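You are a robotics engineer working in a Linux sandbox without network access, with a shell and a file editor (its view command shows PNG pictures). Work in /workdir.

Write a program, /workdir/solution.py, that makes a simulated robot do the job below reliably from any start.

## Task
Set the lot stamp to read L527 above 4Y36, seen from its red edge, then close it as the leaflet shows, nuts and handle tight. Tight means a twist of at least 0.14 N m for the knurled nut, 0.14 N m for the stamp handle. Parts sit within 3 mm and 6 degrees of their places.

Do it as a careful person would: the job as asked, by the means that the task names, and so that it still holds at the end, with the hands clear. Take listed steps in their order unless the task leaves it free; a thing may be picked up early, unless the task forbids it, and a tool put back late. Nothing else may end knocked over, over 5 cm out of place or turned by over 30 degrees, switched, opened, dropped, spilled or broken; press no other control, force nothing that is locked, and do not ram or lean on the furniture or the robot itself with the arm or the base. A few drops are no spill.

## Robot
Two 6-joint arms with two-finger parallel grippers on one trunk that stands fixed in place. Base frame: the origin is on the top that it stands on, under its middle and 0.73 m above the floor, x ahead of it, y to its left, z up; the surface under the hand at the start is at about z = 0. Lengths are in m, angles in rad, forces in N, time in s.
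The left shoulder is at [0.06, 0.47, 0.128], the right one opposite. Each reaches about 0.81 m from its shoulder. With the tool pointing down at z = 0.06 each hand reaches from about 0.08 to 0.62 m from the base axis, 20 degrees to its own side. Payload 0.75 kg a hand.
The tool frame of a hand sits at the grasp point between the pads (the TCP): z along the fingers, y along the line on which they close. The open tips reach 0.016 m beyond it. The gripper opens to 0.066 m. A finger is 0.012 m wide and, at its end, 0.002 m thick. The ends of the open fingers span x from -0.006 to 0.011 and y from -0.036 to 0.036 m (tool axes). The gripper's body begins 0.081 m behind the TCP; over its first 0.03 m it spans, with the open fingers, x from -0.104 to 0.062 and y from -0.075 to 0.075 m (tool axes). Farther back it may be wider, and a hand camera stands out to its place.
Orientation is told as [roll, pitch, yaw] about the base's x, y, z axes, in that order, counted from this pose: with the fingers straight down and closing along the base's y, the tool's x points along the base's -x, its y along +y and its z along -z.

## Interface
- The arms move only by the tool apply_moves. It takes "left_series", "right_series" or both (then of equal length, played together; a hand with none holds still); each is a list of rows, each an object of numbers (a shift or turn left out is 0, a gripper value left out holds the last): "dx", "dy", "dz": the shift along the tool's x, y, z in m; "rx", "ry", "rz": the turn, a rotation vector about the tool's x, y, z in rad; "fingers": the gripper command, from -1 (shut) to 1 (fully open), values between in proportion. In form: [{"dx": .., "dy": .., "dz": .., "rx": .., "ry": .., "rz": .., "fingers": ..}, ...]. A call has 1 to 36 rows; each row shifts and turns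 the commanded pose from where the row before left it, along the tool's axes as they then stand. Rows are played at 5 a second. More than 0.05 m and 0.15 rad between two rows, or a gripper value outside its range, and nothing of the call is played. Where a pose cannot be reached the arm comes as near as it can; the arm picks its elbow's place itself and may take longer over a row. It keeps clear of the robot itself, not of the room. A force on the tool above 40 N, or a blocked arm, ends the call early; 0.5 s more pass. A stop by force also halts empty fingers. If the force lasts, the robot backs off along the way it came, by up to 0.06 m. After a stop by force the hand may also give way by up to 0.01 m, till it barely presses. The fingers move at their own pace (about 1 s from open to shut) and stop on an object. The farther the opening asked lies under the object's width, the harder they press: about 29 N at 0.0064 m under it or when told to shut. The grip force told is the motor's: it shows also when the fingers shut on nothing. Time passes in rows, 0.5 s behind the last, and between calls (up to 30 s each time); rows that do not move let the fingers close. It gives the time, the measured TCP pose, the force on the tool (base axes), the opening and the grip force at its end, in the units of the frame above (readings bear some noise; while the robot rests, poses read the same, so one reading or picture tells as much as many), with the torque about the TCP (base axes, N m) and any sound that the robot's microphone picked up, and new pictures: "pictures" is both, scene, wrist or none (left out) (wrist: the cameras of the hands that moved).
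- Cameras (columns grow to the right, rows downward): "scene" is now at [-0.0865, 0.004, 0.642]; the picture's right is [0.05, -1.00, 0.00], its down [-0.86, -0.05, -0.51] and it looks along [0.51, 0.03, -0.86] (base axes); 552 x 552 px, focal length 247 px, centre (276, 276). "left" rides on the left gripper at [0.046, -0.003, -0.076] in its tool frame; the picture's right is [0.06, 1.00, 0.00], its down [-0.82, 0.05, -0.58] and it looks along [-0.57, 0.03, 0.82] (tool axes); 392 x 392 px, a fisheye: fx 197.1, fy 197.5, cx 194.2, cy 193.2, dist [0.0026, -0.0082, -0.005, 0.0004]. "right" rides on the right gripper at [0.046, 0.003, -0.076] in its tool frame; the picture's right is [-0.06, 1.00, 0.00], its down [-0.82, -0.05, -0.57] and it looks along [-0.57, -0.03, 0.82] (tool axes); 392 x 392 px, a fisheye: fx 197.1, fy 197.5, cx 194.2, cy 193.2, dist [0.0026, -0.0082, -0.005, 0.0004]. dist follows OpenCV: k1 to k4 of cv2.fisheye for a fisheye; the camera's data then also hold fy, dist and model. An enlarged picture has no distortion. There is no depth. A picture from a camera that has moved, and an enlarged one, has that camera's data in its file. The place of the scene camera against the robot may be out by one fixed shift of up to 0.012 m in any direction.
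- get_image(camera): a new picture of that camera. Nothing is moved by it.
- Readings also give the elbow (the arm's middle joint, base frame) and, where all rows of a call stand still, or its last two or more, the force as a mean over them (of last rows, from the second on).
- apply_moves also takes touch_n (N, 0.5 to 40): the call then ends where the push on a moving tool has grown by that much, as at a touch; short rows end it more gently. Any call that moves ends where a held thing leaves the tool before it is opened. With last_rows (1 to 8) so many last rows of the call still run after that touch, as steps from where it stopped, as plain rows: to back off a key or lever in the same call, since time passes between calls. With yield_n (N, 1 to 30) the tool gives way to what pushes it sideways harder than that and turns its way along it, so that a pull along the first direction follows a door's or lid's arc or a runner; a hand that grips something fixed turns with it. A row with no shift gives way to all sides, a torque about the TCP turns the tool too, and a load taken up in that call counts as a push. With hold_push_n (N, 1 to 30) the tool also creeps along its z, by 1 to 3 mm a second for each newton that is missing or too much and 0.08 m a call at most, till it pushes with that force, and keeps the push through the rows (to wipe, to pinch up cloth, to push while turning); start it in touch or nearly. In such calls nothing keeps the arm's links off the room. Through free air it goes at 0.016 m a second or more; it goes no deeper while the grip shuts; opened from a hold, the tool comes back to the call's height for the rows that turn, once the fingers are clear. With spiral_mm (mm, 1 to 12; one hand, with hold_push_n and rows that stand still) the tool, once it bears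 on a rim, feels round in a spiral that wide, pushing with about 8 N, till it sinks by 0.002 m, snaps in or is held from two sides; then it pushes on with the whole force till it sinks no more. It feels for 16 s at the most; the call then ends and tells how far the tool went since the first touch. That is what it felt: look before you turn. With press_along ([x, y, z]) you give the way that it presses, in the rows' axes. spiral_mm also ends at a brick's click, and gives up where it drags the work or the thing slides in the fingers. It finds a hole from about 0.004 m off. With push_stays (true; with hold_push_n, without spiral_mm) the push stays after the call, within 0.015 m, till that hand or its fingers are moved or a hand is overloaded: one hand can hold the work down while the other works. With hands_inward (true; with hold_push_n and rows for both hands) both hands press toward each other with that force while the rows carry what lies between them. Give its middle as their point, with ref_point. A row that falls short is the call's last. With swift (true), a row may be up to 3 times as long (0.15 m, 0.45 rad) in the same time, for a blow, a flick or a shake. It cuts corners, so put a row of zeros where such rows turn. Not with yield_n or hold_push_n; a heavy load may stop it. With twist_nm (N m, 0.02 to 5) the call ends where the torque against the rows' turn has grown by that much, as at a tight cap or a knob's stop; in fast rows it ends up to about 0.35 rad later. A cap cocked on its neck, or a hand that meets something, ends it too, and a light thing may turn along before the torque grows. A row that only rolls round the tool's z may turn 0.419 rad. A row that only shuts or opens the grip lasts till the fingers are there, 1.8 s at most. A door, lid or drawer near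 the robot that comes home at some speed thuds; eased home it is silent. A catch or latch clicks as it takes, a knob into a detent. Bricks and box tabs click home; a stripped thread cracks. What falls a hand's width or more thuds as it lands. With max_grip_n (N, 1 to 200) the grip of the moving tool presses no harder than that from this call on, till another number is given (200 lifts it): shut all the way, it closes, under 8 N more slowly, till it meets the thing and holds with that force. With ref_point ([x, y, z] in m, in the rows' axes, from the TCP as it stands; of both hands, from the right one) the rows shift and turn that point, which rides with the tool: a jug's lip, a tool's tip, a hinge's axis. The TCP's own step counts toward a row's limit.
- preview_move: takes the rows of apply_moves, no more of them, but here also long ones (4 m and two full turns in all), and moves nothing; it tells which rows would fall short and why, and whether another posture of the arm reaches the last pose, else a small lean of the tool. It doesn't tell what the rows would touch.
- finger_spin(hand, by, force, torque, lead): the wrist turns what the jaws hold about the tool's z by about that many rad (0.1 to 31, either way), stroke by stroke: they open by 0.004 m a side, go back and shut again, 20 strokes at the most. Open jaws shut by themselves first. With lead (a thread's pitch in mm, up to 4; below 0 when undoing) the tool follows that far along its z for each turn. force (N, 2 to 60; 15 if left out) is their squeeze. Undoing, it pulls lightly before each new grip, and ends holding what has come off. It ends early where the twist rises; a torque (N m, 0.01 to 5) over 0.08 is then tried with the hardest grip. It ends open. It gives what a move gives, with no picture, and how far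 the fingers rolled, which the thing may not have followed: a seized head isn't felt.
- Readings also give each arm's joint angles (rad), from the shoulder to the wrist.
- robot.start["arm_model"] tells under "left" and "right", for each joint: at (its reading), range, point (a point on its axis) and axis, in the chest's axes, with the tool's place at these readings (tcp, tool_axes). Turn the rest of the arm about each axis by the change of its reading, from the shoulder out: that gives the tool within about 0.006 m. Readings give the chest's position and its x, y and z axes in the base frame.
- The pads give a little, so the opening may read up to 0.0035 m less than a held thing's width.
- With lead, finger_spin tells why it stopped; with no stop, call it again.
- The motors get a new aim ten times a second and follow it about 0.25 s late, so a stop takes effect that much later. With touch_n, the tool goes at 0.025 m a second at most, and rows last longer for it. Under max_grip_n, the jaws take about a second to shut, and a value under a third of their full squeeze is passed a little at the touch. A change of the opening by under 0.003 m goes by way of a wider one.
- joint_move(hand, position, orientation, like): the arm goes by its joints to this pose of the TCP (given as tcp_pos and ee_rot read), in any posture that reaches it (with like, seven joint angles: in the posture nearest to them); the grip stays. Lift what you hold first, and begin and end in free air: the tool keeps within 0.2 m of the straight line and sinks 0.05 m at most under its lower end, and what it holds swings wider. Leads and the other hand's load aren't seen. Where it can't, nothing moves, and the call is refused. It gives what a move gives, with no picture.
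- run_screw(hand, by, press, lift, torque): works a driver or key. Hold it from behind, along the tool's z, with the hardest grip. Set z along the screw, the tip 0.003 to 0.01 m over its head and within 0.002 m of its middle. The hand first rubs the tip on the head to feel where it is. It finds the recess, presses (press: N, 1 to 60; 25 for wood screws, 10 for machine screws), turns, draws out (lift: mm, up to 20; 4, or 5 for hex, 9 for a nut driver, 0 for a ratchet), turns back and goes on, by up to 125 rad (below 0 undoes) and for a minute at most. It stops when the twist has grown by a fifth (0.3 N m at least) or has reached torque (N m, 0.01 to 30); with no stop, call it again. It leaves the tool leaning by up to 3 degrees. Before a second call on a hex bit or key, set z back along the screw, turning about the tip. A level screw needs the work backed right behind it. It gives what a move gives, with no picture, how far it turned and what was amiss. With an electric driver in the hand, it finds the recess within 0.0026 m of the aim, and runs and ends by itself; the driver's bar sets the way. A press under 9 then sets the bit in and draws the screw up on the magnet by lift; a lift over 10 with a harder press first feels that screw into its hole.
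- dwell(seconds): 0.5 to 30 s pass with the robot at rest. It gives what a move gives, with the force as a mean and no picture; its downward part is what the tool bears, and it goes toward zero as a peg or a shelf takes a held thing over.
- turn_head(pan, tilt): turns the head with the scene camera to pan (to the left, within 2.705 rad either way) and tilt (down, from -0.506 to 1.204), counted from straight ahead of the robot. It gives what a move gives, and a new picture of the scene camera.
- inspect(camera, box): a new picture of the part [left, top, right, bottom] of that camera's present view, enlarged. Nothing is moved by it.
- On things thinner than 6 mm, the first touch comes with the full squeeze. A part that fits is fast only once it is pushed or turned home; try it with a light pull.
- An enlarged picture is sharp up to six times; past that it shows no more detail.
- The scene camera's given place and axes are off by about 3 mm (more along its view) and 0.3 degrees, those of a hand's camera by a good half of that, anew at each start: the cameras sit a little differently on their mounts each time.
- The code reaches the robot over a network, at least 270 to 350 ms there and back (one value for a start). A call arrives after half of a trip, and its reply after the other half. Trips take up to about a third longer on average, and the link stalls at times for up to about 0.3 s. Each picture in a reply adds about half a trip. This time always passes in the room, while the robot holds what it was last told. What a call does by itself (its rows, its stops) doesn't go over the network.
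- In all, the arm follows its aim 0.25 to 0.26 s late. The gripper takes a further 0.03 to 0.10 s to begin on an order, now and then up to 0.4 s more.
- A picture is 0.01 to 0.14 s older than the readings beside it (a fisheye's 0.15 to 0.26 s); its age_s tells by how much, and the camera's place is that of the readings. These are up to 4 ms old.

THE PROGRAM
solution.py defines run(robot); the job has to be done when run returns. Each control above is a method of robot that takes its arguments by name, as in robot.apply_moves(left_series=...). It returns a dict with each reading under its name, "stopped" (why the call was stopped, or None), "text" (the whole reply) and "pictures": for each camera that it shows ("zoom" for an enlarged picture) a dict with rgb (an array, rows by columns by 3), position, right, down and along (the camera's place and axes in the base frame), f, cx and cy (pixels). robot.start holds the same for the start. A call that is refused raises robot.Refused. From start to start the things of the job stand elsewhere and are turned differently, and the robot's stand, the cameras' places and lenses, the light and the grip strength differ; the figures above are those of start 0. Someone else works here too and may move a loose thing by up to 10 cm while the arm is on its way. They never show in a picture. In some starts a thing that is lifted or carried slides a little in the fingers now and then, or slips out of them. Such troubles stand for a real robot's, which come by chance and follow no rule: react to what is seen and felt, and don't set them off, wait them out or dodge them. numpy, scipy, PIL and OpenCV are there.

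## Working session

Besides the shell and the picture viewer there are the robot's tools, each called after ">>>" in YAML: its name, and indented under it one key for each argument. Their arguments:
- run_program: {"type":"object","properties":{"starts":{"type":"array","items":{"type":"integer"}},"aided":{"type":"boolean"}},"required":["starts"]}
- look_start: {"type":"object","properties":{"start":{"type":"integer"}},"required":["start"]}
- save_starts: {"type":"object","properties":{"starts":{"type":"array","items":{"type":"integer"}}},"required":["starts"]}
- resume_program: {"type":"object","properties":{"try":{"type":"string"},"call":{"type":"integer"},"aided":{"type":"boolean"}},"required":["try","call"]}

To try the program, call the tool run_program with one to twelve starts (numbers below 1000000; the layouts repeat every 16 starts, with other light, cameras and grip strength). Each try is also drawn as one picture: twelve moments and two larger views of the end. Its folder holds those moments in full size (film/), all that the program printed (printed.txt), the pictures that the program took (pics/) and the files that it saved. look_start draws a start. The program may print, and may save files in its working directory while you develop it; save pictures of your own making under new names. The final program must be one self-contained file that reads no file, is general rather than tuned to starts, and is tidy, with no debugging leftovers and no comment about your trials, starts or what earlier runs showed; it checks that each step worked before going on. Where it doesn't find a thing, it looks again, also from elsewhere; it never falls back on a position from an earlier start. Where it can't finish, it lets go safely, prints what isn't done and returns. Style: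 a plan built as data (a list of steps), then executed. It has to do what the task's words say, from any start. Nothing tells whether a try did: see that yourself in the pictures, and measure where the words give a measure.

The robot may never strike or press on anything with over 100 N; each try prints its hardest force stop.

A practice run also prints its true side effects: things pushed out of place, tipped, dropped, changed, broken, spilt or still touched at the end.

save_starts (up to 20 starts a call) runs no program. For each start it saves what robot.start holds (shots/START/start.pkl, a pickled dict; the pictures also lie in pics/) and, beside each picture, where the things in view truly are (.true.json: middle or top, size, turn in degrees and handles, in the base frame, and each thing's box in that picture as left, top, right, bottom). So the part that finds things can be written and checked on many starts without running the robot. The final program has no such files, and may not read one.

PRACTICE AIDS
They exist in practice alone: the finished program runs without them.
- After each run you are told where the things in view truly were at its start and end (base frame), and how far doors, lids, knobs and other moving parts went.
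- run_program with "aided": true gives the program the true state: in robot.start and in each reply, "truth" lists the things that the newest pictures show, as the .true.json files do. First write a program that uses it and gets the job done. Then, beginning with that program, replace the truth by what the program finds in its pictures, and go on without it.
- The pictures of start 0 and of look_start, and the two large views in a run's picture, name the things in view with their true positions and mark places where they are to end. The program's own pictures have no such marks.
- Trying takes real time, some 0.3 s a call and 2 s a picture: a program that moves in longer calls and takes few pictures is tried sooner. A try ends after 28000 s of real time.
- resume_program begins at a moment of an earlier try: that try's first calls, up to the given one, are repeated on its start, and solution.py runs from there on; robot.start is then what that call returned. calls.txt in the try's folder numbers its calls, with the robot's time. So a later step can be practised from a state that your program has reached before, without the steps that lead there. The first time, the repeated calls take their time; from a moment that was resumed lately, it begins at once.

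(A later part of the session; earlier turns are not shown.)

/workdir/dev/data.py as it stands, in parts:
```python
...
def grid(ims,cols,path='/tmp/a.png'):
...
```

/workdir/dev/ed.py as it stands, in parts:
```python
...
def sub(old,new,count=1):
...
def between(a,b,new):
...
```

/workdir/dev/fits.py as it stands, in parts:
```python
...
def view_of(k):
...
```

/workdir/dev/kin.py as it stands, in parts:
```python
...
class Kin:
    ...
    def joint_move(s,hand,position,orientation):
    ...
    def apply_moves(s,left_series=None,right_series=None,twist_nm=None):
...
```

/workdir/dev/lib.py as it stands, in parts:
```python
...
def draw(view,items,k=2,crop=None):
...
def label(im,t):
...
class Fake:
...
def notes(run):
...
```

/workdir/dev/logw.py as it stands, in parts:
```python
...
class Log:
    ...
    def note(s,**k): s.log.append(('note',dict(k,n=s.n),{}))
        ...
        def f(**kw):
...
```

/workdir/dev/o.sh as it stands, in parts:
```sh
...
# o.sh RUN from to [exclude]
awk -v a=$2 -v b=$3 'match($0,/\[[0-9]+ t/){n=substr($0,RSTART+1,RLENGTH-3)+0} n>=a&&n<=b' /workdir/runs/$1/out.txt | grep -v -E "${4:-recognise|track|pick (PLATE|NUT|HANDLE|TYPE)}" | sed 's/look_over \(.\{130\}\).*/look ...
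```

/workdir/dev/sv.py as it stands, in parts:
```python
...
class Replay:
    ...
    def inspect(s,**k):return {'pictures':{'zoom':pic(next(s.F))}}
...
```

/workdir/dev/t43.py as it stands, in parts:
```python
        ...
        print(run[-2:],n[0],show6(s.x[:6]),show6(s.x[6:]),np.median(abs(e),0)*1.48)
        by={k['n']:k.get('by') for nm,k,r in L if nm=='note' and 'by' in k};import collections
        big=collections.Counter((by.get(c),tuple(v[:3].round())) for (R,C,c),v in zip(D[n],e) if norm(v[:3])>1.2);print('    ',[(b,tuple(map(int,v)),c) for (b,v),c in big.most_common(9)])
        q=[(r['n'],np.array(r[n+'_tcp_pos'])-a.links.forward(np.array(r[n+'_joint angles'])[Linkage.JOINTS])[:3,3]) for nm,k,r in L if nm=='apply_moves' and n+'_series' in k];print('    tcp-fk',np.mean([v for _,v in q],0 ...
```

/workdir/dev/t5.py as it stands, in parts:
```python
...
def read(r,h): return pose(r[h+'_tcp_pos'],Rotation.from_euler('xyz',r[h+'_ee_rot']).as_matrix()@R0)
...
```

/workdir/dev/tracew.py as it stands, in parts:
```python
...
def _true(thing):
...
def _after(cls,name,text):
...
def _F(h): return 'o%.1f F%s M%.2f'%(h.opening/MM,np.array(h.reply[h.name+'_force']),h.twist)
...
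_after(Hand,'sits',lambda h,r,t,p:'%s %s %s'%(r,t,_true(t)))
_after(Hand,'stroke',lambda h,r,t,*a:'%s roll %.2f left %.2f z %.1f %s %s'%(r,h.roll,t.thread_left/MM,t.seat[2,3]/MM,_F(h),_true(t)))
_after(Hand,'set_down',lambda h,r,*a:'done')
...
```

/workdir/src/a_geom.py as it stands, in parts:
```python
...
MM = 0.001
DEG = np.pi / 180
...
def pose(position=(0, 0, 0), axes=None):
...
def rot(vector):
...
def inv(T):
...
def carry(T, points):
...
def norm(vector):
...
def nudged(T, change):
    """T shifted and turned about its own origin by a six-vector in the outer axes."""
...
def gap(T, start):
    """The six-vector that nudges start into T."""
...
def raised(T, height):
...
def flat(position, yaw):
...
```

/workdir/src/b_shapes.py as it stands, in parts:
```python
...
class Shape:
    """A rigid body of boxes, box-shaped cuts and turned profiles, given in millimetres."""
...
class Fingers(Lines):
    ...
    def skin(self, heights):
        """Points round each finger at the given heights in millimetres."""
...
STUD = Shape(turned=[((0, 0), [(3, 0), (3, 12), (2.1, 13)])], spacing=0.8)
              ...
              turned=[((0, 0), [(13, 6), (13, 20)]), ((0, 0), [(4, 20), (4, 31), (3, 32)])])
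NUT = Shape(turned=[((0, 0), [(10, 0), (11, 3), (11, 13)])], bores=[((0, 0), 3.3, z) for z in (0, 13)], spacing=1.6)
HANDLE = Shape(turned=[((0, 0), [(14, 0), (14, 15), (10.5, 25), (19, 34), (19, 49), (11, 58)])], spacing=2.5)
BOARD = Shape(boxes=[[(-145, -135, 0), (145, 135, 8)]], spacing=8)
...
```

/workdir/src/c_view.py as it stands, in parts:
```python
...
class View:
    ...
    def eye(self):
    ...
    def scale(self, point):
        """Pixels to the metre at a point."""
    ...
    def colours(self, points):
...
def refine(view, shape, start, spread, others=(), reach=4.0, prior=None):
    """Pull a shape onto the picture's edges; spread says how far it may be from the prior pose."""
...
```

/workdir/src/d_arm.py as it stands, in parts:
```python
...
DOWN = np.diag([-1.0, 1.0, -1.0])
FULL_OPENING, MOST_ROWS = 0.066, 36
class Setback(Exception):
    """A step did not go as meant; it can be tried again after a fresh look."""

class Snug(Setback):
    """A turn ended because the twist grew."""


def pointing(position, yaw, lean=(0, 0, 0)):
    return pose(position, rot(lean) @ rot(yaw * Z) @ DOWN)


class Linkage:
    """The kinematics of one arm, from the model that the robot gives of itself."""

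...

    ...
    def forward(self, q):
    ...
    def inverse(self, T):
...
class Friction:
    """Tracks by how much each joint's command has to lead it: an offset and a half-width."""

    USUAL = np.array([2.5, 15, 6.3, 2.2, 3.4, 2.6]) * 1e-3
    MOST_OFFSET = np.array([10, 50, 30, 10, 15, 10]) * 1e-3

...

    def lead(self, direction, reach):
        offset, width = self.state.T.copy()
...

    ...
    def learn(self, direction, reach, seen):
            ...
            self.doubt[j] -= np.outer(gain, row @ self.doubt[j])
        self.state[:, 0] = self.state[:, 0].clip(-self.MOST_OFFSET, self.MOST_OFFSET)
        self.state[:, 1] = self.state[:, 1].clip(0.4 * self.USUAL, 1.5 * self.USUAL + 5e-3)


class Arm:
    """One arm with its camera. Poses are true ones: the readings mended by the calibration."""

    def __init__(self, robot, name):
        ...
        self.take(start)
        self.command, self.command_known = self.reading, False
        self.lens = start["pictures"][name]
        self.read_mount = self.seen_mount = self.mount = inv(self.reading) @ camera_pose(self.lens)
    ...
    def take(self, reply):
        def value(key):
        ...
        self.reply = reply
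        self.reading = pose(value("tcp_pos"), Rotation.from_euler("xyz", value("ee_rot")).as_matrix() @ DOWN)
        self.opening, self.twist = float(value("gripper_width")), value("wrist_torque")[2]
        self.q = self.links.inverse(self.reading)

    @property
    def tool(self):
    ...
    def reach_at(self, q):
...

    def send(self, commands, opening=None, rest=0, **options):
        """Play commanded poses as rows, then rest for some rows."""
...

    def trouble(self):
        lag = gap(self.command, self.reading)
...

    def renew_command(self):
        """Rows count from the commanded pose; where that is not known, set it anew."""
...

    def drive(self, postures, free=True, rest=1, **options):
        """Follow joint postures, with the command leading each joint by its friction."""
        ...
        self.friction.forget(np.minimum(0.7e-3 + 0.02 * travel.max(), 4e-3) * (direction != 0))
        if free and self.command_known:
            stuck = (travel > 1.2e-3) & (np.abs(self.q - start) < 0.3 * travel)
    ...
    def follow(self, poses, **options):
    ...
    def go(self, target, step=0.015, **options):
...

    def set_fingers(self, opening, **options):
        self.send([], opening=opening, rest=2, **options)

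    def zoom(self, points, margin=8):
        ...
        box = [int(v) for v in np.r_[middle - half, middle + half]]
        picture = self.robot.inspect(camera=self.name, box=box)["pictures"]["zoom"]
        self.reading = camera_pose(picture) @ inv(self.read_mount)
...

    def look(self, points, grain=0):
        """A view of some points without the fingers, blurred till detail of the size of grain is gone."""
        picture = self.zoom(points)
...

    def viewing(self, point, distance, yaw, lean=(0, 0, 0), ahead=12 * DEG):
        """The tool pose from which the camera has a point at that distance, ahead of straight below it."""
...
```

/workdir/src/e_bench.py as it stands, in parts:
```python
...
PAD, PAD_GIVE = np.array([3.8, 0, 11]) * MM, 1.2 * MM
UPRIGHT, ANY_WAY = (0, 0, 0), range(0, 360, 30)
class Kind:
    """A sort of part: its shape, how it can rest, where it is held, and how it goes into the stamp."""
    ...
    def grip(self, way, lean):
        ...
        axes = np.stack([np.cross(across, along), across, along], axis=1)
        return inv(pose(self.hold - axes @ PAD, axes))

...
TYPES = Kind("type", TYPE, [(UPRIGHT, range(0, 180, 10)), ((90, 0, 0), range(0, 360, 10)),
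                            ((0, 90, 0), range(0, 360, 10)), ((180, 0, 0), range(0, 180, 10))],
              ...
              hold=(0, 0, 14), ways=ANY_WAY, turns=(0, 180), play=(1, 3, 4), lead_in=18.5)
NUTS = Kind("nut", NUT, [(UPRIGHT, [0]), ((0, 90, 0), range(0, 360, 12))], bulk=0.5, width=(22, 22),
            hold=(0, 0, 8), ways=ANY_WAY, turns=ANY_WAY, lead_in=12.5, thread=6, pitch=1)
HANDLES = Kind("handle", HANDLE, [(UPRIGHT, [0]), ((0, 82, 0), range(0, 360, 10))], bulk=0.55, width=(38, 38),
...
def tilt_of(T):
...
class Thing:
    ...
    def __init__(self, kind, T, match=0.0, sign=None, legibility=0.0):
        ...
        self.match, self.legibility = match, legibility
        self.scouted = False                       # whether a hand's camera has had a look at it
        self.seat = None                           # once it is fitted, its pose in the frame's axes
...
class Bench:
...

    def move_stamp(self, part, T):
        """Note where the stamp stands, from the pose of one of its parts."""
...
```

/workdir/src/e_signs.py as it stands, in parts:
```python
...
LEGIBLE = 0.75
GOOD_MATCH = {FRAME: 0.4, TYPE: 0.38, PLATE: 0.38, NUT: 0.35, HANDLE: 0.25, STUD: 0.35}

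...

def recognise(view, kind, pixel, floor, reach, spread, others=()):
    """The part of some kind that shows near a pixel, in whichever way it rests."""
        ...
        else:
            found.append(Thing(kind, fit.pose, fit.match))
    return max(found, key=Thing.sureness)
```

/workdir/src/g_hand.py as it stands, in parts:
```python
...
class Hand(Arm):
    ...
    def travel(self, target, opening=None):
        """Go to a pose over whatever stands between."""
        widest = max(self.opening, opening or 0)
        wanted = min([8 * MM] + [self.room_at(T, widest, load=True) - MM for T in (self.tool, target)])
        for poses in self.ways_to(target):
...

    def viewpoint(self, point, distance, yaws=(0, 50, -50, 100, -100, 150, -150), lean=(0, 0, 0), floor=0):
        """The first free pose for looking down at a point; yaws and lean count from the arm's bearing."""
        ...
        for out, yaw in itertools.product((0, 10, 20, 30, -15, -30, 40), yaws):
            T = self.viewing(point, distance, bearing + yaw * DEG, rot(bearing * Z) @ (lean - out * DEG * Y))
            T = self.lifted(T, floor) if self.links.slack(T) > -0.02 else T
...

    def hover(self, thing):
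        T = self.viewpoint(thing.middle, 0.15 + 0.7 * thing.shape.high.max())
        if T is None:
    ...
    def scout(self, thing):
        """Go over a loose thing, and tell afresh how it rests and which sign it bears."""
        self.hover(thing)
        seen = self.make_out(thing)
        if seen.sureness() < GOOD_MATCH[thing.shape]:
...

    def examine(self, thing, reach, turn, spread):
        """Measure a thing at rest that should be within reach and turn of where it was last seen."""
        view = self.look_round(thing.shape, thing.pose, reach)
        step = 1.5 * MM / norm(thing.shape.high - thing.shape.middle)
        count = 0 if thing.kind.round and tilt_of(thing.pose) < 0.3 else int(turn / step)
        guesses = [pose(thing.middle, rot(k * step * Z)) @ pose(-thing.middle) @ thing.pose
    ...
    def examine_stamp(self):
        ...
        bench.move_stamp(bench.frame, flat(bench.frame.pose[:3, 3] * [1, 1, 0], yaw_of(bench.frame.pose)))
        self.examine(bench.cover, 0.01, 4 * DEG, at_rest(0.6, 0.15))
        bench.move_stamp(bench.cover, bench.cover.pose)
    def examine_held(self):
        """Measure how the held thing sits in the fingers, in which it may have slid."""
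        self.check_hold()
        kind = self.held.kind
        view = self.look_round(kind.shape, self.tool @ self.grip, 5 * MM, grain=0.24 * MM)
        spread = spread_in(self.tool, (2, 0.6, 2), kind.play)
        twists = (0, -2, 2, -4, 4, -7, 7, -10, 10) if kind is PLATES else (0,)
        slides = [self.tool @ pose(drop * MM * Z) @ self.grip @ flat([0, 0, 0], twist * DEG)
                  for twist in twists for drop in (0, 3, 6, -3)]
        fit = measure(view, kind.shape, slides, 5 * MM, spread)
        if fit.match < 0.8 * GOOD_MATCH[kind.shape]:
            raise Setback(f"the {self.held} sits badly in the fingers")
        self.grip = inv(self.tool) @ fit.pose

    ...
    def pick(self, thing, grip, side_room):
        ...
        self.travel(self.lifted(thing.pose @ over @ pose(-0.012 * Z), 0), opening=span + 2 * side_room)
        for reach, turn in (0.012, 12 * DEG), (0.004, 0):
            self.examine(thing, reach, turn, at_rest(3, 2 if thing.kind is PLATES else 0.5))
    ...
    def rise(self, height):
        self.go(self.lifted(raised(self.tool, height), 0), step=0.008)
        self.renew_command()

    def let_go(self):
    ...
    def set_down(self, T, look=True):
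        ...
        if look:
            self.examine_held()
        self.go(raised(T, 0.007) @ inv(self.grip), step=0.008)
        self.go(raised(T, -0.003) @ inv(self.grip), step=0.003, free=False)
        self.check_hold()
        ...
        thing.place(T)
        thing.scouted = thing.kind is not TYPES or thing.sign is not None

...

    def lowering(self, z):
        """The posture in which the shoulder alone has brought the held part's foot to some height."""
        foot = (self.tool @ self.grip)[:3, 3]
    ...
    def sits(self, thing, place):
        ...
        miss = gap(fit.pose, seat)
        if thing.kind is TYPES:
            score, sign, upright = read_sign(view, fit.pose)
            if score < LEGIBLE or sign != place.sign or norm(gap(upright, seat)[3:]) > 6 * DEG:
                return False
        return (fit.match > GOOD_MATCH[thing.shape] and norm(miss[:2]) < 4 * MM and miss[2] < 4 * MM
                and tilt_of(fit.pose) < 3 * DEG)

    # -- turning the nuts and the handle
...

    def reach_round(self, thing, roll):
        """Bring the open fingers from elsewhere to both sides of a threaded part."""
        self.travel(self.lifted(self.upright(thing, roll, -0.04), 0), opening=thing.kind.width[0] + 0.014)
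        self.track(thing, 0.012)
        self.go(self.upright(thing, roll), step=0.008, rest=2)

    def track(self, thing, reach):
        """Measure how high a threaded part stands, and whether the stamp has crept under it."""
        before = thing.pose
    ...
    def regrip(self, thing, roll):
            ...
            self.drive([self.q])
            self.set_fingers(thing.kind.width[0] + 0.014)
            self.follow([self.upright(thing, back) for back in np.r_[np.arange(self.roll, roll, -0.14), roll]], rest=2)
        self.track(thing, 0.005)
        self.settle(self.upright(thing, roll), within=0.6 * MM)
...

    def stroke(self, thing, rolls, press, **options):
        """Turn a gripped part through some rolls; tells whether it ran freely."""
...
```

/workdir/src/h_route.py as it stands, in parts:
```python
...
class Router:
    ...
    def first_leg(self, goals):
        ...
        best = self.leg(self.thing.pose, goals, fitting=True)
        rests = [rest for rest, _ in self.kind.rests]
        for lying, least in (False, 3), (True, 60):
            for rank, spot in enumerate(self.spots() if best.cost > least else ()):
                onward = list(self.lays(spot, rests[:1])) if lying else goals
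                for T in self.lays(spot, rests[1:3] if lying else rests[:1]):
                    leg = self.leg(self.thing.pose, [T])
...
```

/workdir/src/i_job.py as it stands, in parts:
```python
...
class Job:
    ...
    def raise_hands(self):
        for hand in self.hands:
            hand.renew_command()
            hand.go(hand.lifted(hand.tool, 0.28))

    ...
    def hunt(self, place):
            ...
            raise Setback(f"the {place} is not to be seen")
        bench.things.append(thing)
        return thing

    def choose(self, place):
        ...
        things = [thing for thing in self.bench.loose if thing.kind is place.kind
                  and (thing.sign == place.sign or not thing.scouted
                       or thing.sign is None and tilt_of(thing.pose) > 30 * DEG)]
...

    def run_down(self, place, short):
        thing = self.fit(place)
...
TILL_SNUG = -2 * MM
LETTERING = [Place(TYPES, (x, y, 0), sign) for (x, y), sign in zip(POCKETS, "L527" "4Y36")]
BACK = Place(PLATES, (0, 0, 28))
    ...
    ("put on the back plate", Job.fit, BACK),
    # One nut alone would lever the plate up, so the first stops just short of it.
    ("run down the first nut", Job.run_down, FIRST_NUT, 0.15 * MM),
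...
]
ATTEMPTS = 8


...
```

View /tmp/a.png

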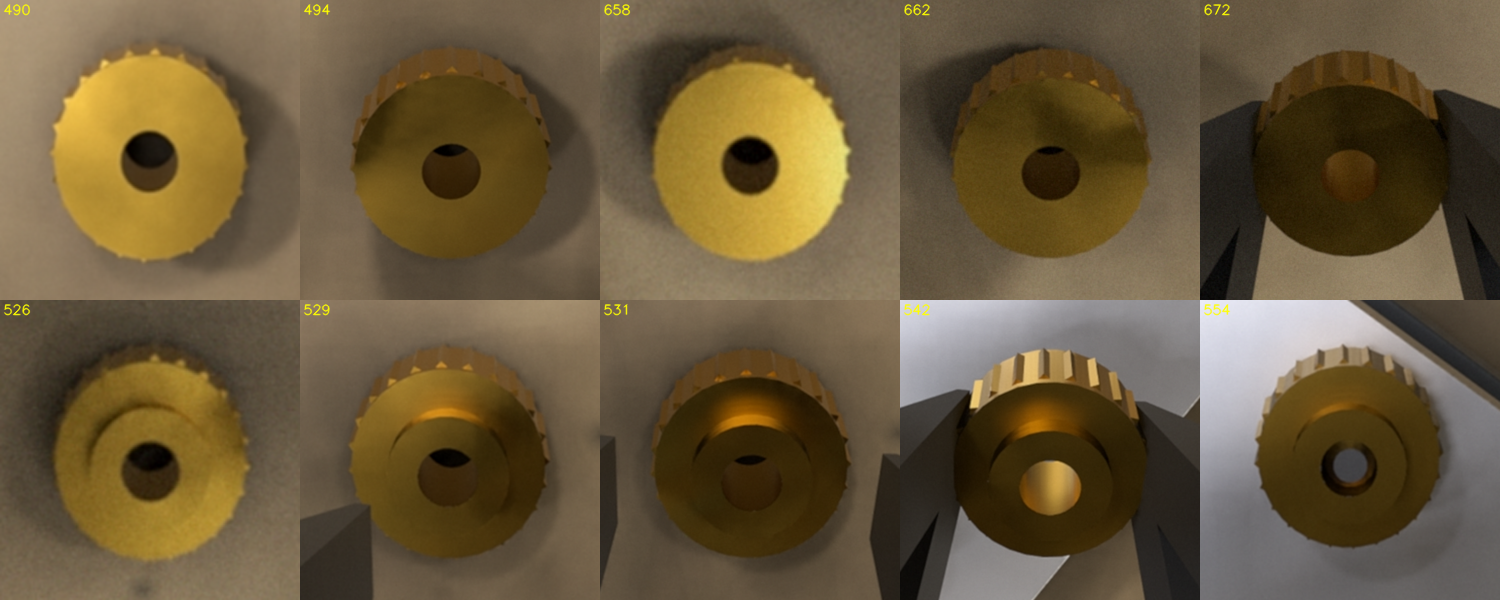

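```bash
cd /workdir/dev; cat > t52.py <<'E'
from fits import *
def nut(r,h,h2=None):
    h2=h2 or h
    return Shape(turned=[((0,0),[(r,0),(r,h)]),((0,0),[(11,h2),(11,13)])],bores=[((0,0),3.3,z) for z in(0,13)],spacing=1.6)
L,N=notes('018_start67');L2,N2=notes('018_start70');ims=[]
items=[]
for n in (526,529,531,542,554):
    k=[k for k in N if k['n']==n and 'cam' in k][0];items.append((k,k['pose']@pose([0,0,.015],rot(np.pi*X))))
for k in N2:
    if 'cam' in k and k['tag']=='NUT' and 714<=k['n']<=746 and k['match']>.4:items.append((k,k['pose']))
for r,h in [(6.5,3),(6,3),(7,3),(6.5,2),(6.5,4),(6.5,5)]:
    S=nut(r,h);F=[measure(view_of(k),S,[T],.003,at_rest(3,1)) for k,T in items];print(r,h,np.array([f.match for f in F]))
S=nut(6.5,3)
for k,T in items[:10]:
    v=view_of(k);f=measure(v,S,[T],.003,at_rest(3,1));c=carry(f.pose,NUT.middle);h=int(v.scale(c)*.018)
    ims.append(label(cv2.resize(draw(v,[(S,f.pose)],2,(c,h)),(300,300)),str(k['n'])))
grid(ims,5)
E
python3 t52.py
```

```text
6.5 3 [0.63 0.48 0.51 0.6  0.52 0.69 0.69 0.69 0.72 0.73 0.89 0.65 0.67 0.87]
6 3 [0.6  0.5  0.51 0.57 0.54 0.61 0.44 0.62 0.7  0.73 0.94 0.65 0.67 0.87]
7 3 [0.62 0.56 0.56 0.68 0.56 0.68 0.44 0.68 0.76 0.76 0.91 0.65 0.67 0.87]
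6.5 2 [0.58 0.48 0.49 0.51 0.49 0.55 0.49 0.55 0.61 0.61 0.79 0.66 0.69 0.87]
6.5 4 [0.59 0.44 0.41 0.63 0.56 0.67 0.48 0.66 0.65 0.62 0.75 0.64 0.67 0.87]
6.5 5 [0.51 0.4  0.37 0.39 0.52 0.56 0.41 0.57 0.6  0.56 0.77 0.59 0.65 0.87]
```

View /tmp/a.png

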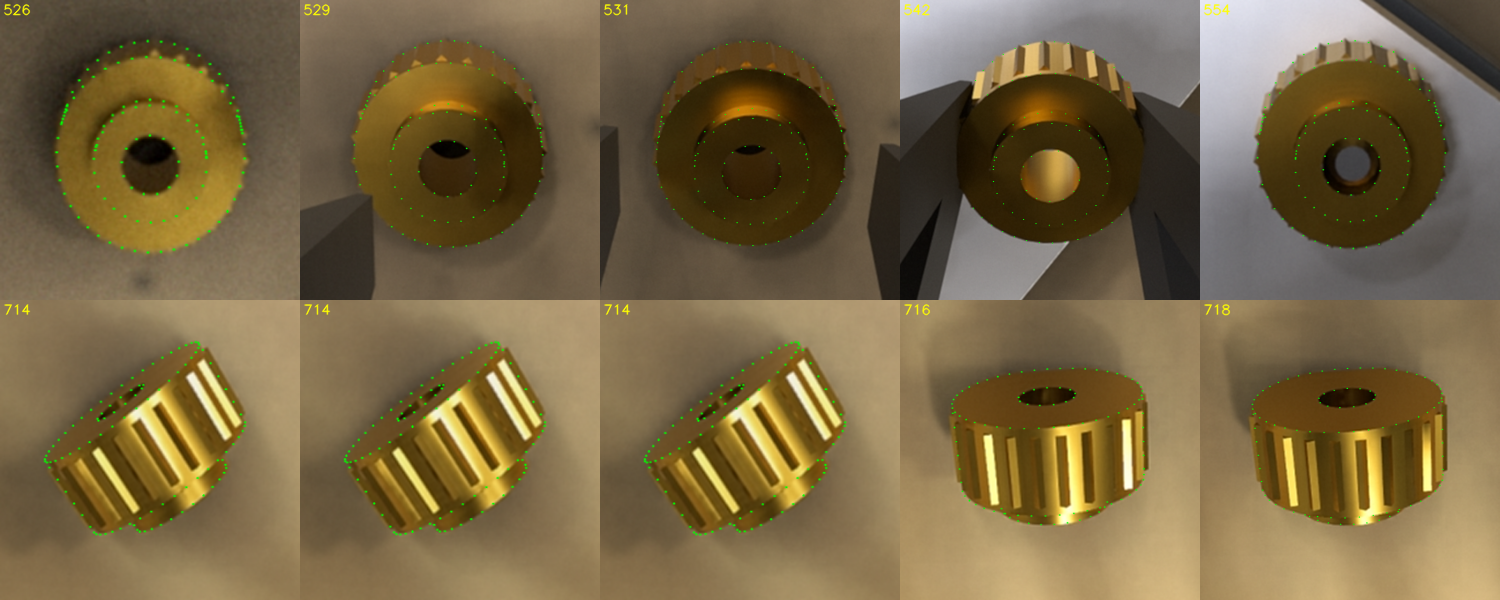

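```bash
cd /workdir/dev; cat > t53.py <<'E'
from fits import *
S=Shape(turned=[((0,0),[(7,0),(7,3)]),((0,0),[(11,3),(11,13)])],bores=[((0,0),3.3,z) for z in(0,13)],spacing=1.6)
COLLAR=Shape(turned=[((0,0),[(7,13),(7,16)])],spacing=1)
def ring(v,T):
    toward=carry(inv(T),v.eye);a=np.arctan2(toward[1],toward[0])+np.linspace(-1.6,1.6,48)
    r=np.arange(4.4,10.1,.2)[:,None]*MM
    pts=np.dstack(np.broadcast_arrays(r*np.cos(a),r*np.sin(a),.0155))
    im=np.log(v.colours(carry(T,pts)).mean(-1)+10);im=cv2.GaussianBlur(im,(0,0),sigmaX=2.5,sigmaY=1)
    g=np.abs(im[2:]-im[:-2]);return np.median(g[8:16].max(0))
for run in ['018_start67','018_start64','018_start69','018_start70','018_start75','018_start76','017_start59']+[os.path.basename(p) for p in sorted(glob.glob('../runs/016*'))]:
    try:L,N=notes(run)
    except Exception as e:print(run,e);continue
    R=collections.defaultdict(list)
    for k in N:
        if 'cam' in k and k['tag']=='NUT' and k['match']>.35 and tilt_of(k['pose'])<.3 and k['by'] in('recognise','pick','examine_held','sits'):
            v=view_of(k);f=refine(v,S,k['pose'],at_rest(3,1),reach=6)
            c=refine(v,COLLAR,f.pose,spread_in(np.eye(3),(.4,.4,.4),(.1,.1,.1)));R[k['by'][:4]].append('%d/%d/%d'%(100*f.match,100*c.match,100*ring(v,f.pose)))
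    if R:print(run,'; '.join(a+' '+' '.join(b[:9]) for a,b in R.items()))
E
python3 t53.py
```

```text
018_start67 reco 77/0/0 66/25/13 80/0/1 77/0/1 72/0/1 68/0/1 74/1/1; pick 69/0/0 71/0/1 55/42/9 61/36/11 77/1/1 74/4/1 71/0/0 66/0/0 80/0/0; exam 75/44/18 89/5/2 86/12/1 86/12/1 88/12/1 79/5/4 80/5/4 81/3/5; sits 34/35/12 83/3/1
018_start64 reco 68/0/0 68/0/0; pick 69/0/0 69/0/0 65/0/0 67/0/1; exam 93/7/2 92/3/1; sits 73/1/1 71/0/0
018_start69 reco 77/0/1 69/1/0 68/0/1 80/0/0 77/0/0 78/0/0; pick 75/0/1 74/3/2 69/0/1 65/0/1 79/2/7 81/5/5 63/0/2 59/1/2 64/1/0; exam 85/6/2 88/6/1 90/2/2 91/2/1 90/5/1; sits 64/3/2
018_start70 reco 74/3/1 70/4/2 85/1/1; pick 77/0/0 76/0/0 69/1/1 77/0/1 77/3/1 78/0/0; exam 84/14/5 86/6/0 93/1/1; sits 75/0/1 75/0/1
```

```bash
cd /workdir/dev; cat > t54.py <<'E'
from pc import *
import re
for run in ['018_start64','018_start69','018_start70','018_start67','018_start75']:
    L=log(run);ns=[int(m) for m in re.findall(r'\[(\d+) t\d+\] stroke True roll \S+ left (?:[1-5]|0\.[3-9])',open(f'../runs/{run}/out.txt').read())];D=[];I=[]
    A={n:Arm(Fake(L),n) for n in('left','right')}
    for nm,k,r in L:
        if nm=='apply_moves' and r['n'] in ns:
            n,o=('left','right') if 'left_series' in k else ('right','left');a=A[n];a.take(r);M=np.array(r[n+'_wrist_torque'])
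            if sum(x.get('rz',0) for x in k[n+'_series'])>0:D.append([M[2],-M@a.reading[:3,2],r[o+'_wrist_torque'][2]])
    if D:print(run,len(D),np.mean(D,0).round(3).tolist(),np.std(D,0).round(3).tolist())
print(r.keys() if nm!='note' else [x for x in L if x[0]=='apply_moves'][-1][2].keys())
E
python3 t54.py;  grep -E "^==|stroke|Could" ../runs/018_start75/out.txt | sed -n '/first nut/,$p' | sed 's/true knurled n//; s/true stamp han//; s/^ *//; s/ t[0-9]*\]/]/; s/stroke //; s/F\[.*\] M/M/' | cut -c1-90 | head -36
```

```text
018_start64 44 [0.029, 0.037, 0.0] [0.032, 0.028, 0.018]
018_start69 19 [0.024, 0.023, 0.004] [0.025, 0.024, 0.016]
018_start70 16 [0.035, 0.035, -0.008] [0.03, 0.031, 0.016]
018_start67 15 [0.039, 0.038, -0.015] [0.037, 0.037, 0.017]
dict_keys(['stopped', 'text', 'time', 'left_tcp_pos', 'left_ee_rot', 'left_force', 'left_mean force', 'left_wrist_torque', 'left_gripper_width', 'left_grasp_force', 'left_joint angles', 'left_elbow', 'right_tcp_pos', 'right_ee_rot', 'right_force', 'right_mean force', 'right_wrist_torque', 'right_gripper_width', 'right_grasp_force', 'right_joint angles', 'right_elbow', "right joints allow a turn about the tool's z of", 'chest position', 'chest axes', 'head pan, tilt', 'truth', 'n', 'pictures'])
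```

```bash
cd /workdir; rm -rf src_bak2; cp -r src src_bak2; cd dev; cat > e19.py <<'E'
from ed import *
sub("import collections\n","import collections\nimport contextlib\n")
sub('''NUT = Shape(turned=[((0, 0), [(10, 0), (11, 3), (11, 13)])], bores=[((0, 0), 3.3, z) for z in (0, 13)], spacing=1.6)
''','''NUT = Shape(turned=[((0, 0), [(7, 0), (7, 3)]), ((0, 0), [(11, 3), (11, 13)])],
            bores=[((0, 0), 3.3, z) for z in (0, 13)], spacing=1.6)
COLLAR_ON_TOP = Shape(turned=[((0, 0), [(7, 13), (7, 16)])], spacing=1)
''')
# ---- arm
between('class Snug(Setback):','def pointing','')
sub('''class Linkage:''','''def read_pose(position, angles):
    return pose(position, Rotation.from_euler("xyz", angles).as_matrix() @ DOWN)


class Linkage:''')
between('    USUAL = np.array([2.5','    def lead','''    USUAL = np.array([(0, 2.5), (-16, 16), (-6, 7), (0, 2.4), (0, 3.4), (0, 2.8)]) * 1e-3
    LEEWAY = np.array([(6, 2), (16, 8), (12, 5), (8, 2), (9, 2.5), (6, 2)]) * 1e-3

    def __init__(self):
        self.state = self.USUAL.copy()
        self.doubt = np.array([np.diag(leeway / 3) ** 2 for leeway in self.LEEWAY])

''')
between('        self.state[:, 0] = self.state[:, 0].clip','\n\nclass Arm','''        self.state = self.state.clip(self.USUAL - self.LEEWAY, self.USUAL + self.LEEWAY * [1, 2])
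''')
sub("self.command, self.command_known = self.reading, False\n        self.lens","self.command = self.reading\n        self.lens")
between('        self.reading = pose(value("tcp_pos")','        self.q = self.links.inverse(self.reading)\n\n    @property','''        self.reading = read_pose(value("tcp_pos"), value("ee_rot"))
        self.opening, self.twist = float(value("gripper_width")), -value("wrist_torque") @ self.reading[:3, 2]
''')
between('    def send(self','    def trouble','''    def send(self, commands, opening=None, rest=0):
        """Play commanded poses as rows, which the robot takes to four decimals, then rest for some rows."""
        rows, aims = [], [self.command]
        for target in commands:
            start, way = aims[-1], gap(target, aims[-1])
            count = int(max(norm(way[:3]) / 0.048, norm(way[3:]) / 0.145)) + 1
            for i in range(count):
                row = gap(inv(aims[-1]) @ nudged(start, way * (i + 1) / count), np.eye(4)).round(4)
                rows.append(dict(zip(("dx", "dy", "dz", "rx", "ry", "rz"), row.tolist())))
                aims.append(aims[-1] @ nudged(np.eye(4), row))
        rows += [{} for _ in range(rest)]
        if opening is not None:
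            rows[0]["fingers"] = float(np.clip(2 * opening / FULL_OPENING - 1, -1, 1))
        for i in range(0, len(rows), MOST_ROWS):
            self.take(self.robot.apply_moves(**{f"{self.name}_series": rows[i:i + MOST_ROWS]}))
            self.command = aims[:i + MOST_ROWS + 1][-1]
            trouble = self.trouble()
            if trouble:
                self.relax()
                raise Setback(f"the {self.name} arm {trouble}")

''')
between('    def renew_command','    def drive','''    def anchor(self, T):
        """Set the commanded pose outright; rows only count from it, and so let it drift."""
        position, angles = T[:3, 3].round(4), Rotation.from_matrix(T[:3, :3] @ DOWN).as_euler("xyz").round(3)
        with contextlib.suppress(self.robot.Refused):
            self.take(self.robot.joint_move(hand=self.name, position=position.tolist(), orientation=angles.tolist(),
                                            like=list(map(float, self.reply[f"{self.name}_joint angles"]))))
            self.command = self.reading if self.reply["stopped"] else read_pose(position, angles)

    def relax(self):
        """Have the arm hold itself where it is, whatever its command was."""
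        self.command = self.reading
        self.anchor(self.links.forward(self.q + Friction().lead(0, self.reach_at(self.q))))

''')
sub("        if free and self.command_known:","        if free:")
sub('''    def set_fingers(self, opening, **options):
        self.send([], opening=opening, rest=2, **options)''','''    def set_fingers(self, opening):
        self.send([], opening=opening, rest=2)''')
between('        picture = self.robot.inspect(camera=self.name','\n    def look(','''        return self.robot.inspect(camera=self.name, box=box)["pictures"]["zoom"]
''')
sub("def viewing(self, point, distance, yaw, lean=(0, 0, 0), ahead=12 * DEG):","def viewing(self, point, distance, yaw, lean, ahead):")
sub("            hand.renew_command()\n","            hand.relax()\n")
sub("        self.renew_command()\n","",2)
# ---- kinds
sub('''        return inv(pose(self.hold - axes @ PAD, axes))''','''        from_below = along[2] > 0.3
        return inv(pose(self.hold - 3 * MM * from_below * Z - axes @ PAD, axes))''')
sub('''NUTS = Kind("nut", NUT, [(UPRIGHT, [0]), ((0, 90, 0), range(0, 360, 12))], bulk=0.5, width=(22, 22),
            hold=(0, 0, 8),''','''NUTS = Kind("nut", NUT, [(UPRIGHT, [0]), ((0, 90, 0), range(0, 360, 12)), ((180, 0, 0), [0])], bulk=0.5,
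            width=(22, 22), hold=(0, 0, 8),''')
sub('''        self.scouted = False                       # whether a hand's camera has had a look at it''','''        self.seen_by = None                        # the hand whose camera has last had a look at it''')
sub('''    def move_stamp(self, part, T):''','''    def note(self, thing):
        """Take note of a loose thing, and forget any other that was thought to be in its place."""
        self.things = self.stamp + [other for other in self.loose if norm(other.middle - thing.middle) > 0.012] + [thing]

    def move_stamp(self, part, T):''')
# ---- recognition
sub("HANDLE: 0.25, STUD: 0.35}","HANDLE: 0.25, STUD: 0.35, COLLAR_ON_TOP: 0.15}")
sub('''def recognise(''','''def way_up(view, T):
    """The pose of a nut that lies flat. Its outline is the same either way up; the collar tells."""
    over = pose(16 * MM * Z, rot(np.pi * X))
    T = T if T[2, 2] > 0 else T @ over
    collar = refine(view, COLLAR_ON_TOP, T, [0.4 * MM] * 3 + [0.1 * DEG] * 3)
    return T @ over if collar.match > GOOD_MATCH[COLLAR_ON_TOP] else T


def recognise(''')
sub('''        else:
            found.append(Thing(kind, fit.pose, fit.match))''','''        elif kind is NUTS and len(yaws) == 1:
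            found.append(Thing(kind, way_up(view, fit.pose), fit.match))
        else:
            found.append(Thing(kind, fit.pose, fit.match))''')
# ---- hand
sub('''        widest = max(self.opening, opening or 0)
''','''        self.anchor(self.command)
        widest = max(self.opening, opening or 0)
''')
sub("lean=(0, 0, 0), floor=0):","lean=(0, 0, 0), floor=0, ahead=12):")
sub("rot(bearing * Z) @ (lean - out * DEG * Y))","rot(bearing * Z) @ (lean - out * DEG * Y), ahead * DEG)")
sub('''    def hover(self, thing):
        T = self.viewpoint(thing.middle, 0.15 + 0.7 * thing.shape.high.max())''','''    def hover(self, thing, ahead=12):
        T = self.viewpoint(thing.middle, 0.15 + 0.7 * thing.shape.high.max(), ahead=ahead)''')
between('        self.hover(thing)\n        seen = self.make_out','\n    def examine(self','''        for ahead in (17, 31, 3):
            self.hover(thing, ahead)
            seen = self.make_out(thing)
            in_glare = thing.kind is TYPES and seen.sign is None and abs(seen.pose[2, 2]) > 0.8
            if seen.sureness() > GOOD_MATCH[thing.shape] and not in_glare:
                break
        if seen.sureness() < GOOD_MATCH[thing.shape]:
            raise Setback(f"the {thing} is not where it was")
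        thing.pose, thing.sign, thing.seen_by = seen.pose, seen.sign, self
        self.bench.note(thing)
''')
sub("count = 0 if thing.kind.round and tilt_of(thing.pose) < 0.3 else","count = 0 if thing.kind.round and abs(thing.pose[2, 2]) > 0.95 else")
sub("self.examine(bench.cover, 0.01, 4 * DEG, at_rest(0.6, 0.15))","self.examine(bench.cover, 0.01, 7 * DEG, at_rest(2, 0.15))")
sub('''        for reach, turn in (0.012, 12 * DEG), (0.004, 0):''','''        for reach, turn in (0.012 if thing.seen_by is self else 0.02, 12 * DEG), (0.004, 0):''')
sub("        thing.scouted = thing.kind is not TYPES or thing.sign is not None","        thing.seen_by = self if thing.kind is not TYPES or thing.sign else None")
between('''        self.examine_held()
        self.examine_stamp()
''','\n    def lowering','''        self.check_hold()
        self.examine_stamp()
        self.examine_held()
        cover, seat = self.bench.cover, place.nearest(self.bench.frame, self.tool @ self.grip)
        shape, T, reach = (STUD, seat, 0.008) if place.kind is NUTS else (cover.shape, cover.pose, 0.022)
        self.send([], rest=1)
        view = self.look_round(shape, T, 0) if place.kind is PLATES else self.look_round(STUD, seat, reach)
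        fit = measure(view, shape, [T], 2 * MM, spread_in(np.eye(3), (1, 1, 0.1), (0.1, 0.1, 0.2)),
                      self.hiding(cover) if shape is not STUD else [(NUT, self.tool @ self.grip)])
        return fit.pose @ inv(T) @ seat if fit.match > GOOD_MATCH[shape] and fit.count > 25 else seat
''')
between('''        if thing.kind is TYPES:
            score, sign, upright''','        return (fit.match > GOOD','''        if thing.kind is TYPES:
            score, sign, upright = read_sign(view, fit.pose)
            if score < LEGIBLE:
                sign, upright = thing.sign, thing.pose
            if sign != place.sign or norm(gap(upright, seat)[3:]) > 8 * DEG:
                return False
''')
between('    def reach_round','    def track','''    def reach_round(self, thing, roll):
        """Bring the open fingers from elsewhere to both sides of a threaded part."""
        self.travel(self.lifted(self.upright(thing, roll, -0.04), 0), opening=thing.kind.width[0] + 0.014)
        self.examine_stamp()
        self.track(thing, 0.008)
        self.go(self.upright(thing, roll), step=0.008, rest=2)

''')
sub('''            self.set_fingers(thing.kind.width[0] + 0.014)
''','''            self.set_fingers(thing.kind.width[0] + 0.014)
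            self.anchor(self.command)
''')
between('    def stroke(self',None,'''    def stroke(self, thing, end, press=2.5 * MM):
        """Turn a gripped part to some roll, pressing the stamp to the bench."""
        start = self.roll
        rolls = np.linspace(start, end, 2 + int(abs(end - start) / 0.13))[1:]
        self.follow([self.upright(thing, roll, press) for roll in rolls], free=False, rest=3)
        sunk = (self.roll - start) * thing.kind.pitch
        thing.thread_left -= sunk
        thing.pose, thing.seat = raised(thing.pose, -sunk), raised(thing.seat, -sunk)

    def wind(self, thing, end, twist):
        """Turn a gripped part toward some roll, gently near its seat; tells whether it took that much twist."""
        felt = [0] * 9
        while self.roll < end - 0.06 and len(felt) < 90:
            step = np.interp(felt[-1], [0.05, twist], [0.17, 0.05])
            if felt[-1] < 0.1:
                step = np.clip((thing.thread_left - 0.35 * MM) / thing.kind.pitch, step, 1.8)
            self.stroke(thing, min(self.roll + step, end), np.interp(max(felt), [0.08, 0.16], [2.5, 4]) * MM)
            if thing.thread_left > MM:
                self.idle_twists.append(self.twist)
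            felt.append(self.twist - np.median(self.idle_twists).clip(0.03, 0.1))
            if min(felt[-2:]) > twist or np.median(felt[-9:]) > 0.8 * twist:
                return True
        return False

    def screw(self, thing, place, twist, short):
        """Turn a part down, stroke by stroke, till it takes some twist or is that far short of its seat."""
        kind, rolls = thing.kind, self.rolls(thing)
        self.reach_round(thing, rolls[0])
        for _ in range(int(2 * kind.thread / kind.pitch / np.ptp(rolls))):
            self.regrip(thing, rolls[0])
            seen = thing.seat[2, 3] - place.position[2] * MM
            thing.thread_left = min(kind.thread, np.clip(thing.thread_left, seen - 1.6 * MM, seen + MM))
            tight = self.wind(thing, min(rolls[-1], rolls[0] + (thing.thread_left - short) / kind.pitch), twist)
            if tight and thing.thread_left > 1.5 * MM:
                self.stroke(thing, rolls[0])
            elif tight or thing.thread_left < short + 0.05 * MM:
                return self.let_go()
        raise Setback(f"the {thing} does not screw down")

    def unscrew(self, thing, angle):
        rolls = self.rolls(thing)
        start = min(max(self.roll, rolls[0] + angle), rolls[-1])
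        self.reach_round(thing, start)
        self.regrip(thing, start)
        self.stroke(thing, max(rolls[0], start - angle))
        self.let_go()
''')
# ---- router
sub('''        rests = [rest for rest, _ in self.kind.rests]
        for lying, least in''','''        upright = [self.kind.rests[0][0]]
        sideways = [rest for rest, _ in self.kind.rests if abs(rest[2, 2]) < 0.5]
        for lying, least in''')
sub("self.lays(spot, rests[:1])) if lying","self.lays(spot, upright)) if lying")
sub("rests[1:3] if lying else rests[:1]","sideways if lying else upright")
# ---- job
sub("        bench.things.append(thing)\n","        bench.note(thing)\n")
sub("not thing.scouted","not thing.seen_by",2)
between('    def run_down(self, place, short)','LETTERING =','''    def screw(self, place, twist, short=-np.inf):
        if self.attempt and place in self.fitted:
            self.check([place])
        thing = self.fit(place)
        self.turner(thing).screw(thing, place, twist, short)

    def ease(self, place, angle):
        thing = self.fitted[place]
        self.turner(thing).unscrew(thing, angle)


SNUG, TIGHT = 0.14, 0.14 + 0.1                     # N m; tight leaves a margin for the wrist's friction
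''')
between("    # One nut alone","]\nATTEMPTS",'''    # Either nut alone would lever the plate off the types, so they come down by turns.
    ("run the first nut nearly down", Job.screw, FIRST_NUT, SNUG, 0.2 * MM),
    ("run the second nut down", Job.screw, SECOND_NUT, SNUG),
    ("ease the second nut", Job.ease, SECOND_NUT, 2.0),
    ("tighten the first nut", Job.screw, FIRST_NUT, TIGHT),
    ("tighten the second nut", Job.screw, SECOND_NUT, TIGHT),
    ("screw the handle tight", Job.screw, GRIP, TIGHT),
''')
E
python3 e19.py && grep -n "options\|command_known\|scouted" ../src/*.py; cat kin.py | head -80; cat more.json
```

```text
../src/d_arm.py:205:    def drive(self, postures, free=True, rest=1, **options):
../src/d_arm.py:214:        self.send(commands, rest=rest, **options)
../src/d_arm.py:228:    def follow(self, poses, **options):
../src/d_arm.py:229:        self.drive([self.joints_for(T) for T in poses], **options)
../src/d_arm.py:231:    def go(self, target, step=0.015, **options):
../src/d_arm.py:232:        self.follow(self.line(target, step), **options)
import sys,time
import lib,sv
from sv import *
SRC={**{int(r.split('start')[1])%16:r for r in RUNS},**{s:f'005_start{s}' for s in (1,3,5,13)}}
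try: SRC.update(json.load(open('/workdir/dev/more.json')))
except Exception: pass
class Kin:
    class Refused(Exception):pass
    def __init__(s):
        s.start=log('015_start32')[0][2];s.r=dict(s.start,stopped=None,text="");s.t=0;s.n=0;s.p=0
        s.A={n:Arm(s,n) for n in('left','right')}
    def put(s,n):
        A=s.A[n];T=A.links.forward(A.q);s.r=dict(s.r);s.r[n+'_tcp_pos']=T[:3,3];s.r[n+'_ee_rot']=Rotation.from_matrix(T[:3,:3]@DOWN).as_euler('xyz');s.r[n+'_gripper_width']=A.opening;return s.r
    def joint_move(s,hand,position,orientation):
        A=s.A[hand];A.command=pose(position,Rotation.from_euler('xyz',orientation).as_matrix()@DOWN);return s.put(hand)
    def apply_moves(s,left_series=None,right_series=None,twist_nm=None):
        n='left' if left_series else 'right';A=s.A[n];s.n+=1;s.t+=.9;s.r['stopped']=None;f=sys._getframe(1);thing=None
        while f:
            if f.f_code.co_name in('pick','regrip','stroke'):thing=f.f_locals['thing'];span=f.f_locals.get('span',thing.kind.width[0]);break
            f=f.f_back
        q0=A.q
        for row in left_series or right_series:
            v=np.array([row.get(a,0) for a in ("dx", "dy", "dz", "rx", "ry", "rz")]);s.t+=.2
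            if v.any():
                A.command=A.command@nudged(np.eye(4),v);q=A.links.inverse(A.command);r=A.reach_at(q)
                if norm(gap(A.links.forward(q),A.command))>1e-3 or (q<A.links.limits[:,0]).any() or (q>A.links.limits[:,1]).any():print('      LIMIT',q)
                A.q=np.clip(A.q,q-A.friction.lead(np.ones(6),r),q-A.friction.lead(-np.ones(6),r))
            if 'fingers' in row:A.opening=(row['fingers']+1)*.033 if row['fingers']>-1 else span-.0014
            if twist_nm and thing.thread_left-abs(A.q[5]-q0[5])*thing.kind.pitch<0:s.r['stopped']='torque grew';A.command=A.links.forward(A.q);break
        s.r[n+'_wrist_torque']=[0,0,.3 if thing and f.f_code.co_name=='stroke' and thing.thread_left<-.00005 else 0]
        return s.put(n)
def test(k,verbose):
    r=SRC.get(k) or SRC[str(k)]
    if r.startswith('005'):old(r)
    R=Kin();G=vars(lib);real={n:G[n] for n in('measure','refine','recognise','read_sign')};out=[]
    G['overhead']=lambda robot:top(r)
    class V:
        def __init__(s,h):s.camera=h.tool@h.mount;R.p+=1
        def project(s,p):return p
    Hand.look=lambda h,p,g=0:V(h);Hand.find_fingers=lambda h:True
    J=Job(R)
    def rec(view,kind,p,*a):
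        t=min(J.bench.things,key=lambda t:norm(t.middle-p));sg=t.sign
        if kind is TYPES and sg is None and tilt_of(t.pose)<.3:sg=[c for c in 'L5274Y36' if c not in [x.sign for x in J.bench.things]][-1]
        return Thing(kind,t.pose,.9,sg,.9*bool(sg))
    fl=Router.first_leg
    def first_leg(s,goals):
        t=time.time();g=fl(s,goals);ln=lambda T:round(180-tilt_of(T@inv(g.grip))/DEG)
        out.append('%s:%s%s%s%s%s'%(s.thing.sign or s.kind.name[:3],g.hand.name[0].upper(),'' if g.fitting else '>(%.2f %.2f)'%tuple(g.target[:2,3]),'/%d,%d'%(ln(s.thing.pose),ln(g.target)) if ln(s.thing.pose)+ln(g.target)>8 else '',' s%d'%(g.side_room/MM) if g.side_room<.007 else '',' %.0fs'%(time.time()-t) if time.time()-t>2 else ''));return g
    Router.first_leg=first_leg
    def cal(h,sightings,prior,spread):h.ns=len(sightings);return prior,0
    Hand.calibrate=cal
    t0=time.time()
    try:
        for i,(title,action,*a) in enumerate(PLAN):
            action(J,*a)
            if verbose:print(title,round(R.t),R.n,R.p,round(time.time()-t0))
            if i==1:
                G['measure']=lambda v,s,g,*a,**k:Fit(g[0],None,.8,300);G['refine']=lambda v,s,T,*a,**k:Fit(T,None,.8,300);G['recognise']=rec
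                G['read_sign']=lambda v,T:(.9,min(J.bench.things,key=lambda t:norm(t.pose[:3,3]-T[:3,3])).sign,T)
            if action is Job.run_down:out.append('%s%.1f'%(J.out.name[0],np.ptp(J.out.rolls(J.fitted[a[0]]))))
        for h in J.hands:h.park();h.park(PARKING[1]);h.park()
    except Setback as e:out.append('FAIL %s: %s'%(title,e))
    print(k,'views',[getattr(h,'ns',0) for h in J.hands],'t%d calls %d pics %d cpu %d'%(R.t,R.n,R.p,time.time()-t0),' | '.join(out),flush=True)
    G.update(real);Router.first_leg=fl
    return J
if __name__=='__main__':
    for a in sys.argv[1:]:test(int(a),len(sys.argv)==2)cat: more.json: No such file or directory
```

```bash
cd /workdir/dev; echo '{"12":"018_start76"}' > more.json; python3 - <<'E'
s=open('kin.py').read()
s=s.replace("def joint_move(s,hand,position,orientation):","def joint_move(s,hand,position,orientation,like):\n        s.n+=1;s.t+=1.1")
s=s.replace("[0,0,.3 if thing and","[0,0,.33 if thing and")
s=s.replace("if action is Job.run_down:","if action is Job.screw and 'tighten' not in title:")
s=s.replace("            if i==1:\n","            if i==1:\n                if os.environ.get('FLIP'):\n                    for t in J.bench.things:\n                        if t.kind is NUTS or t.sign=='3':t.pose=t.pose@pose((t.shape.high[2]+t.kind.skin[:,2].min())*Z,rot(np.pi*X))\n")
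open('kin.py','w').write(s)
s=open('tracew.py').read()
s=s.replace("""_after(Hand,'stroke',lambda h,r,t,*a:'%s roll %.2f left %.2f z %.1f %s %s'%(r,h.roll,t.thread_left/MM,t.seat[2,3]/MM,_F(h),_true(t)))""",
"""_M=[]
_after(Hand,'stroke',lambda h,r,t,*a:_M.append('%.0f'%(100*h.twist)))
def _wind(h,r,t,*a):
    s='%s roll %.2f left %.2f z %.1f %s %s M %s'%(r,h.roll,t.thread_left/MM,t.seat[2,3]/MM,_F(h),_true(t),' '.join(_M));_M.clear();return s
_after(Hand,'wind',_wind);_after(Hand,'unscrew',_wind)""")
open('tracew.py','w').write(s)
E
(timeout 560 python3 kin.py 12 5 > /tmp/k1.txt 2>&1 &); FLIP=1 timeout 560 python3 kin.py 3 2>&1 | tail; sleep 20; cat /tmp/k1.txt
```

```text
set the 5 229 84 32 17
set the 2 269 104 40 18
set the 7 317 126 48 18
set the 4 362 146 56 18
set the Y 405 166 64 19
set the 3 533 218 78 23
set the 6 621 256 90 24
proofread the types 629 258 106 25
put on the back plate 726 298 116 26
3 views [8, 8] t732 calls 300 pics 117 cpu 27 L:L | 5:L | 2:L | 7:L | 4:L | Y:L | 3:L>(0.30 0.02)/45,45 s3 | 3:R>(0.30 0.00)/45,45 | 3:L | typ:L>(0.30 0.00)/45,45 | 6:L | bac:R>(0.15 0.12)/15,15 | bac:L | FAIL run the first nut nearly down: no hand can take the nut
12 views [8, 8] t825 calls 328 pics 121 cpu 21 L:L | 5:L | 2:L | 7:L | 4:R | Y:L | 3:L | 6:L | bac:R | nut:R | r5.2 | FAIL run the second nut down: no hand can take the nut
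```

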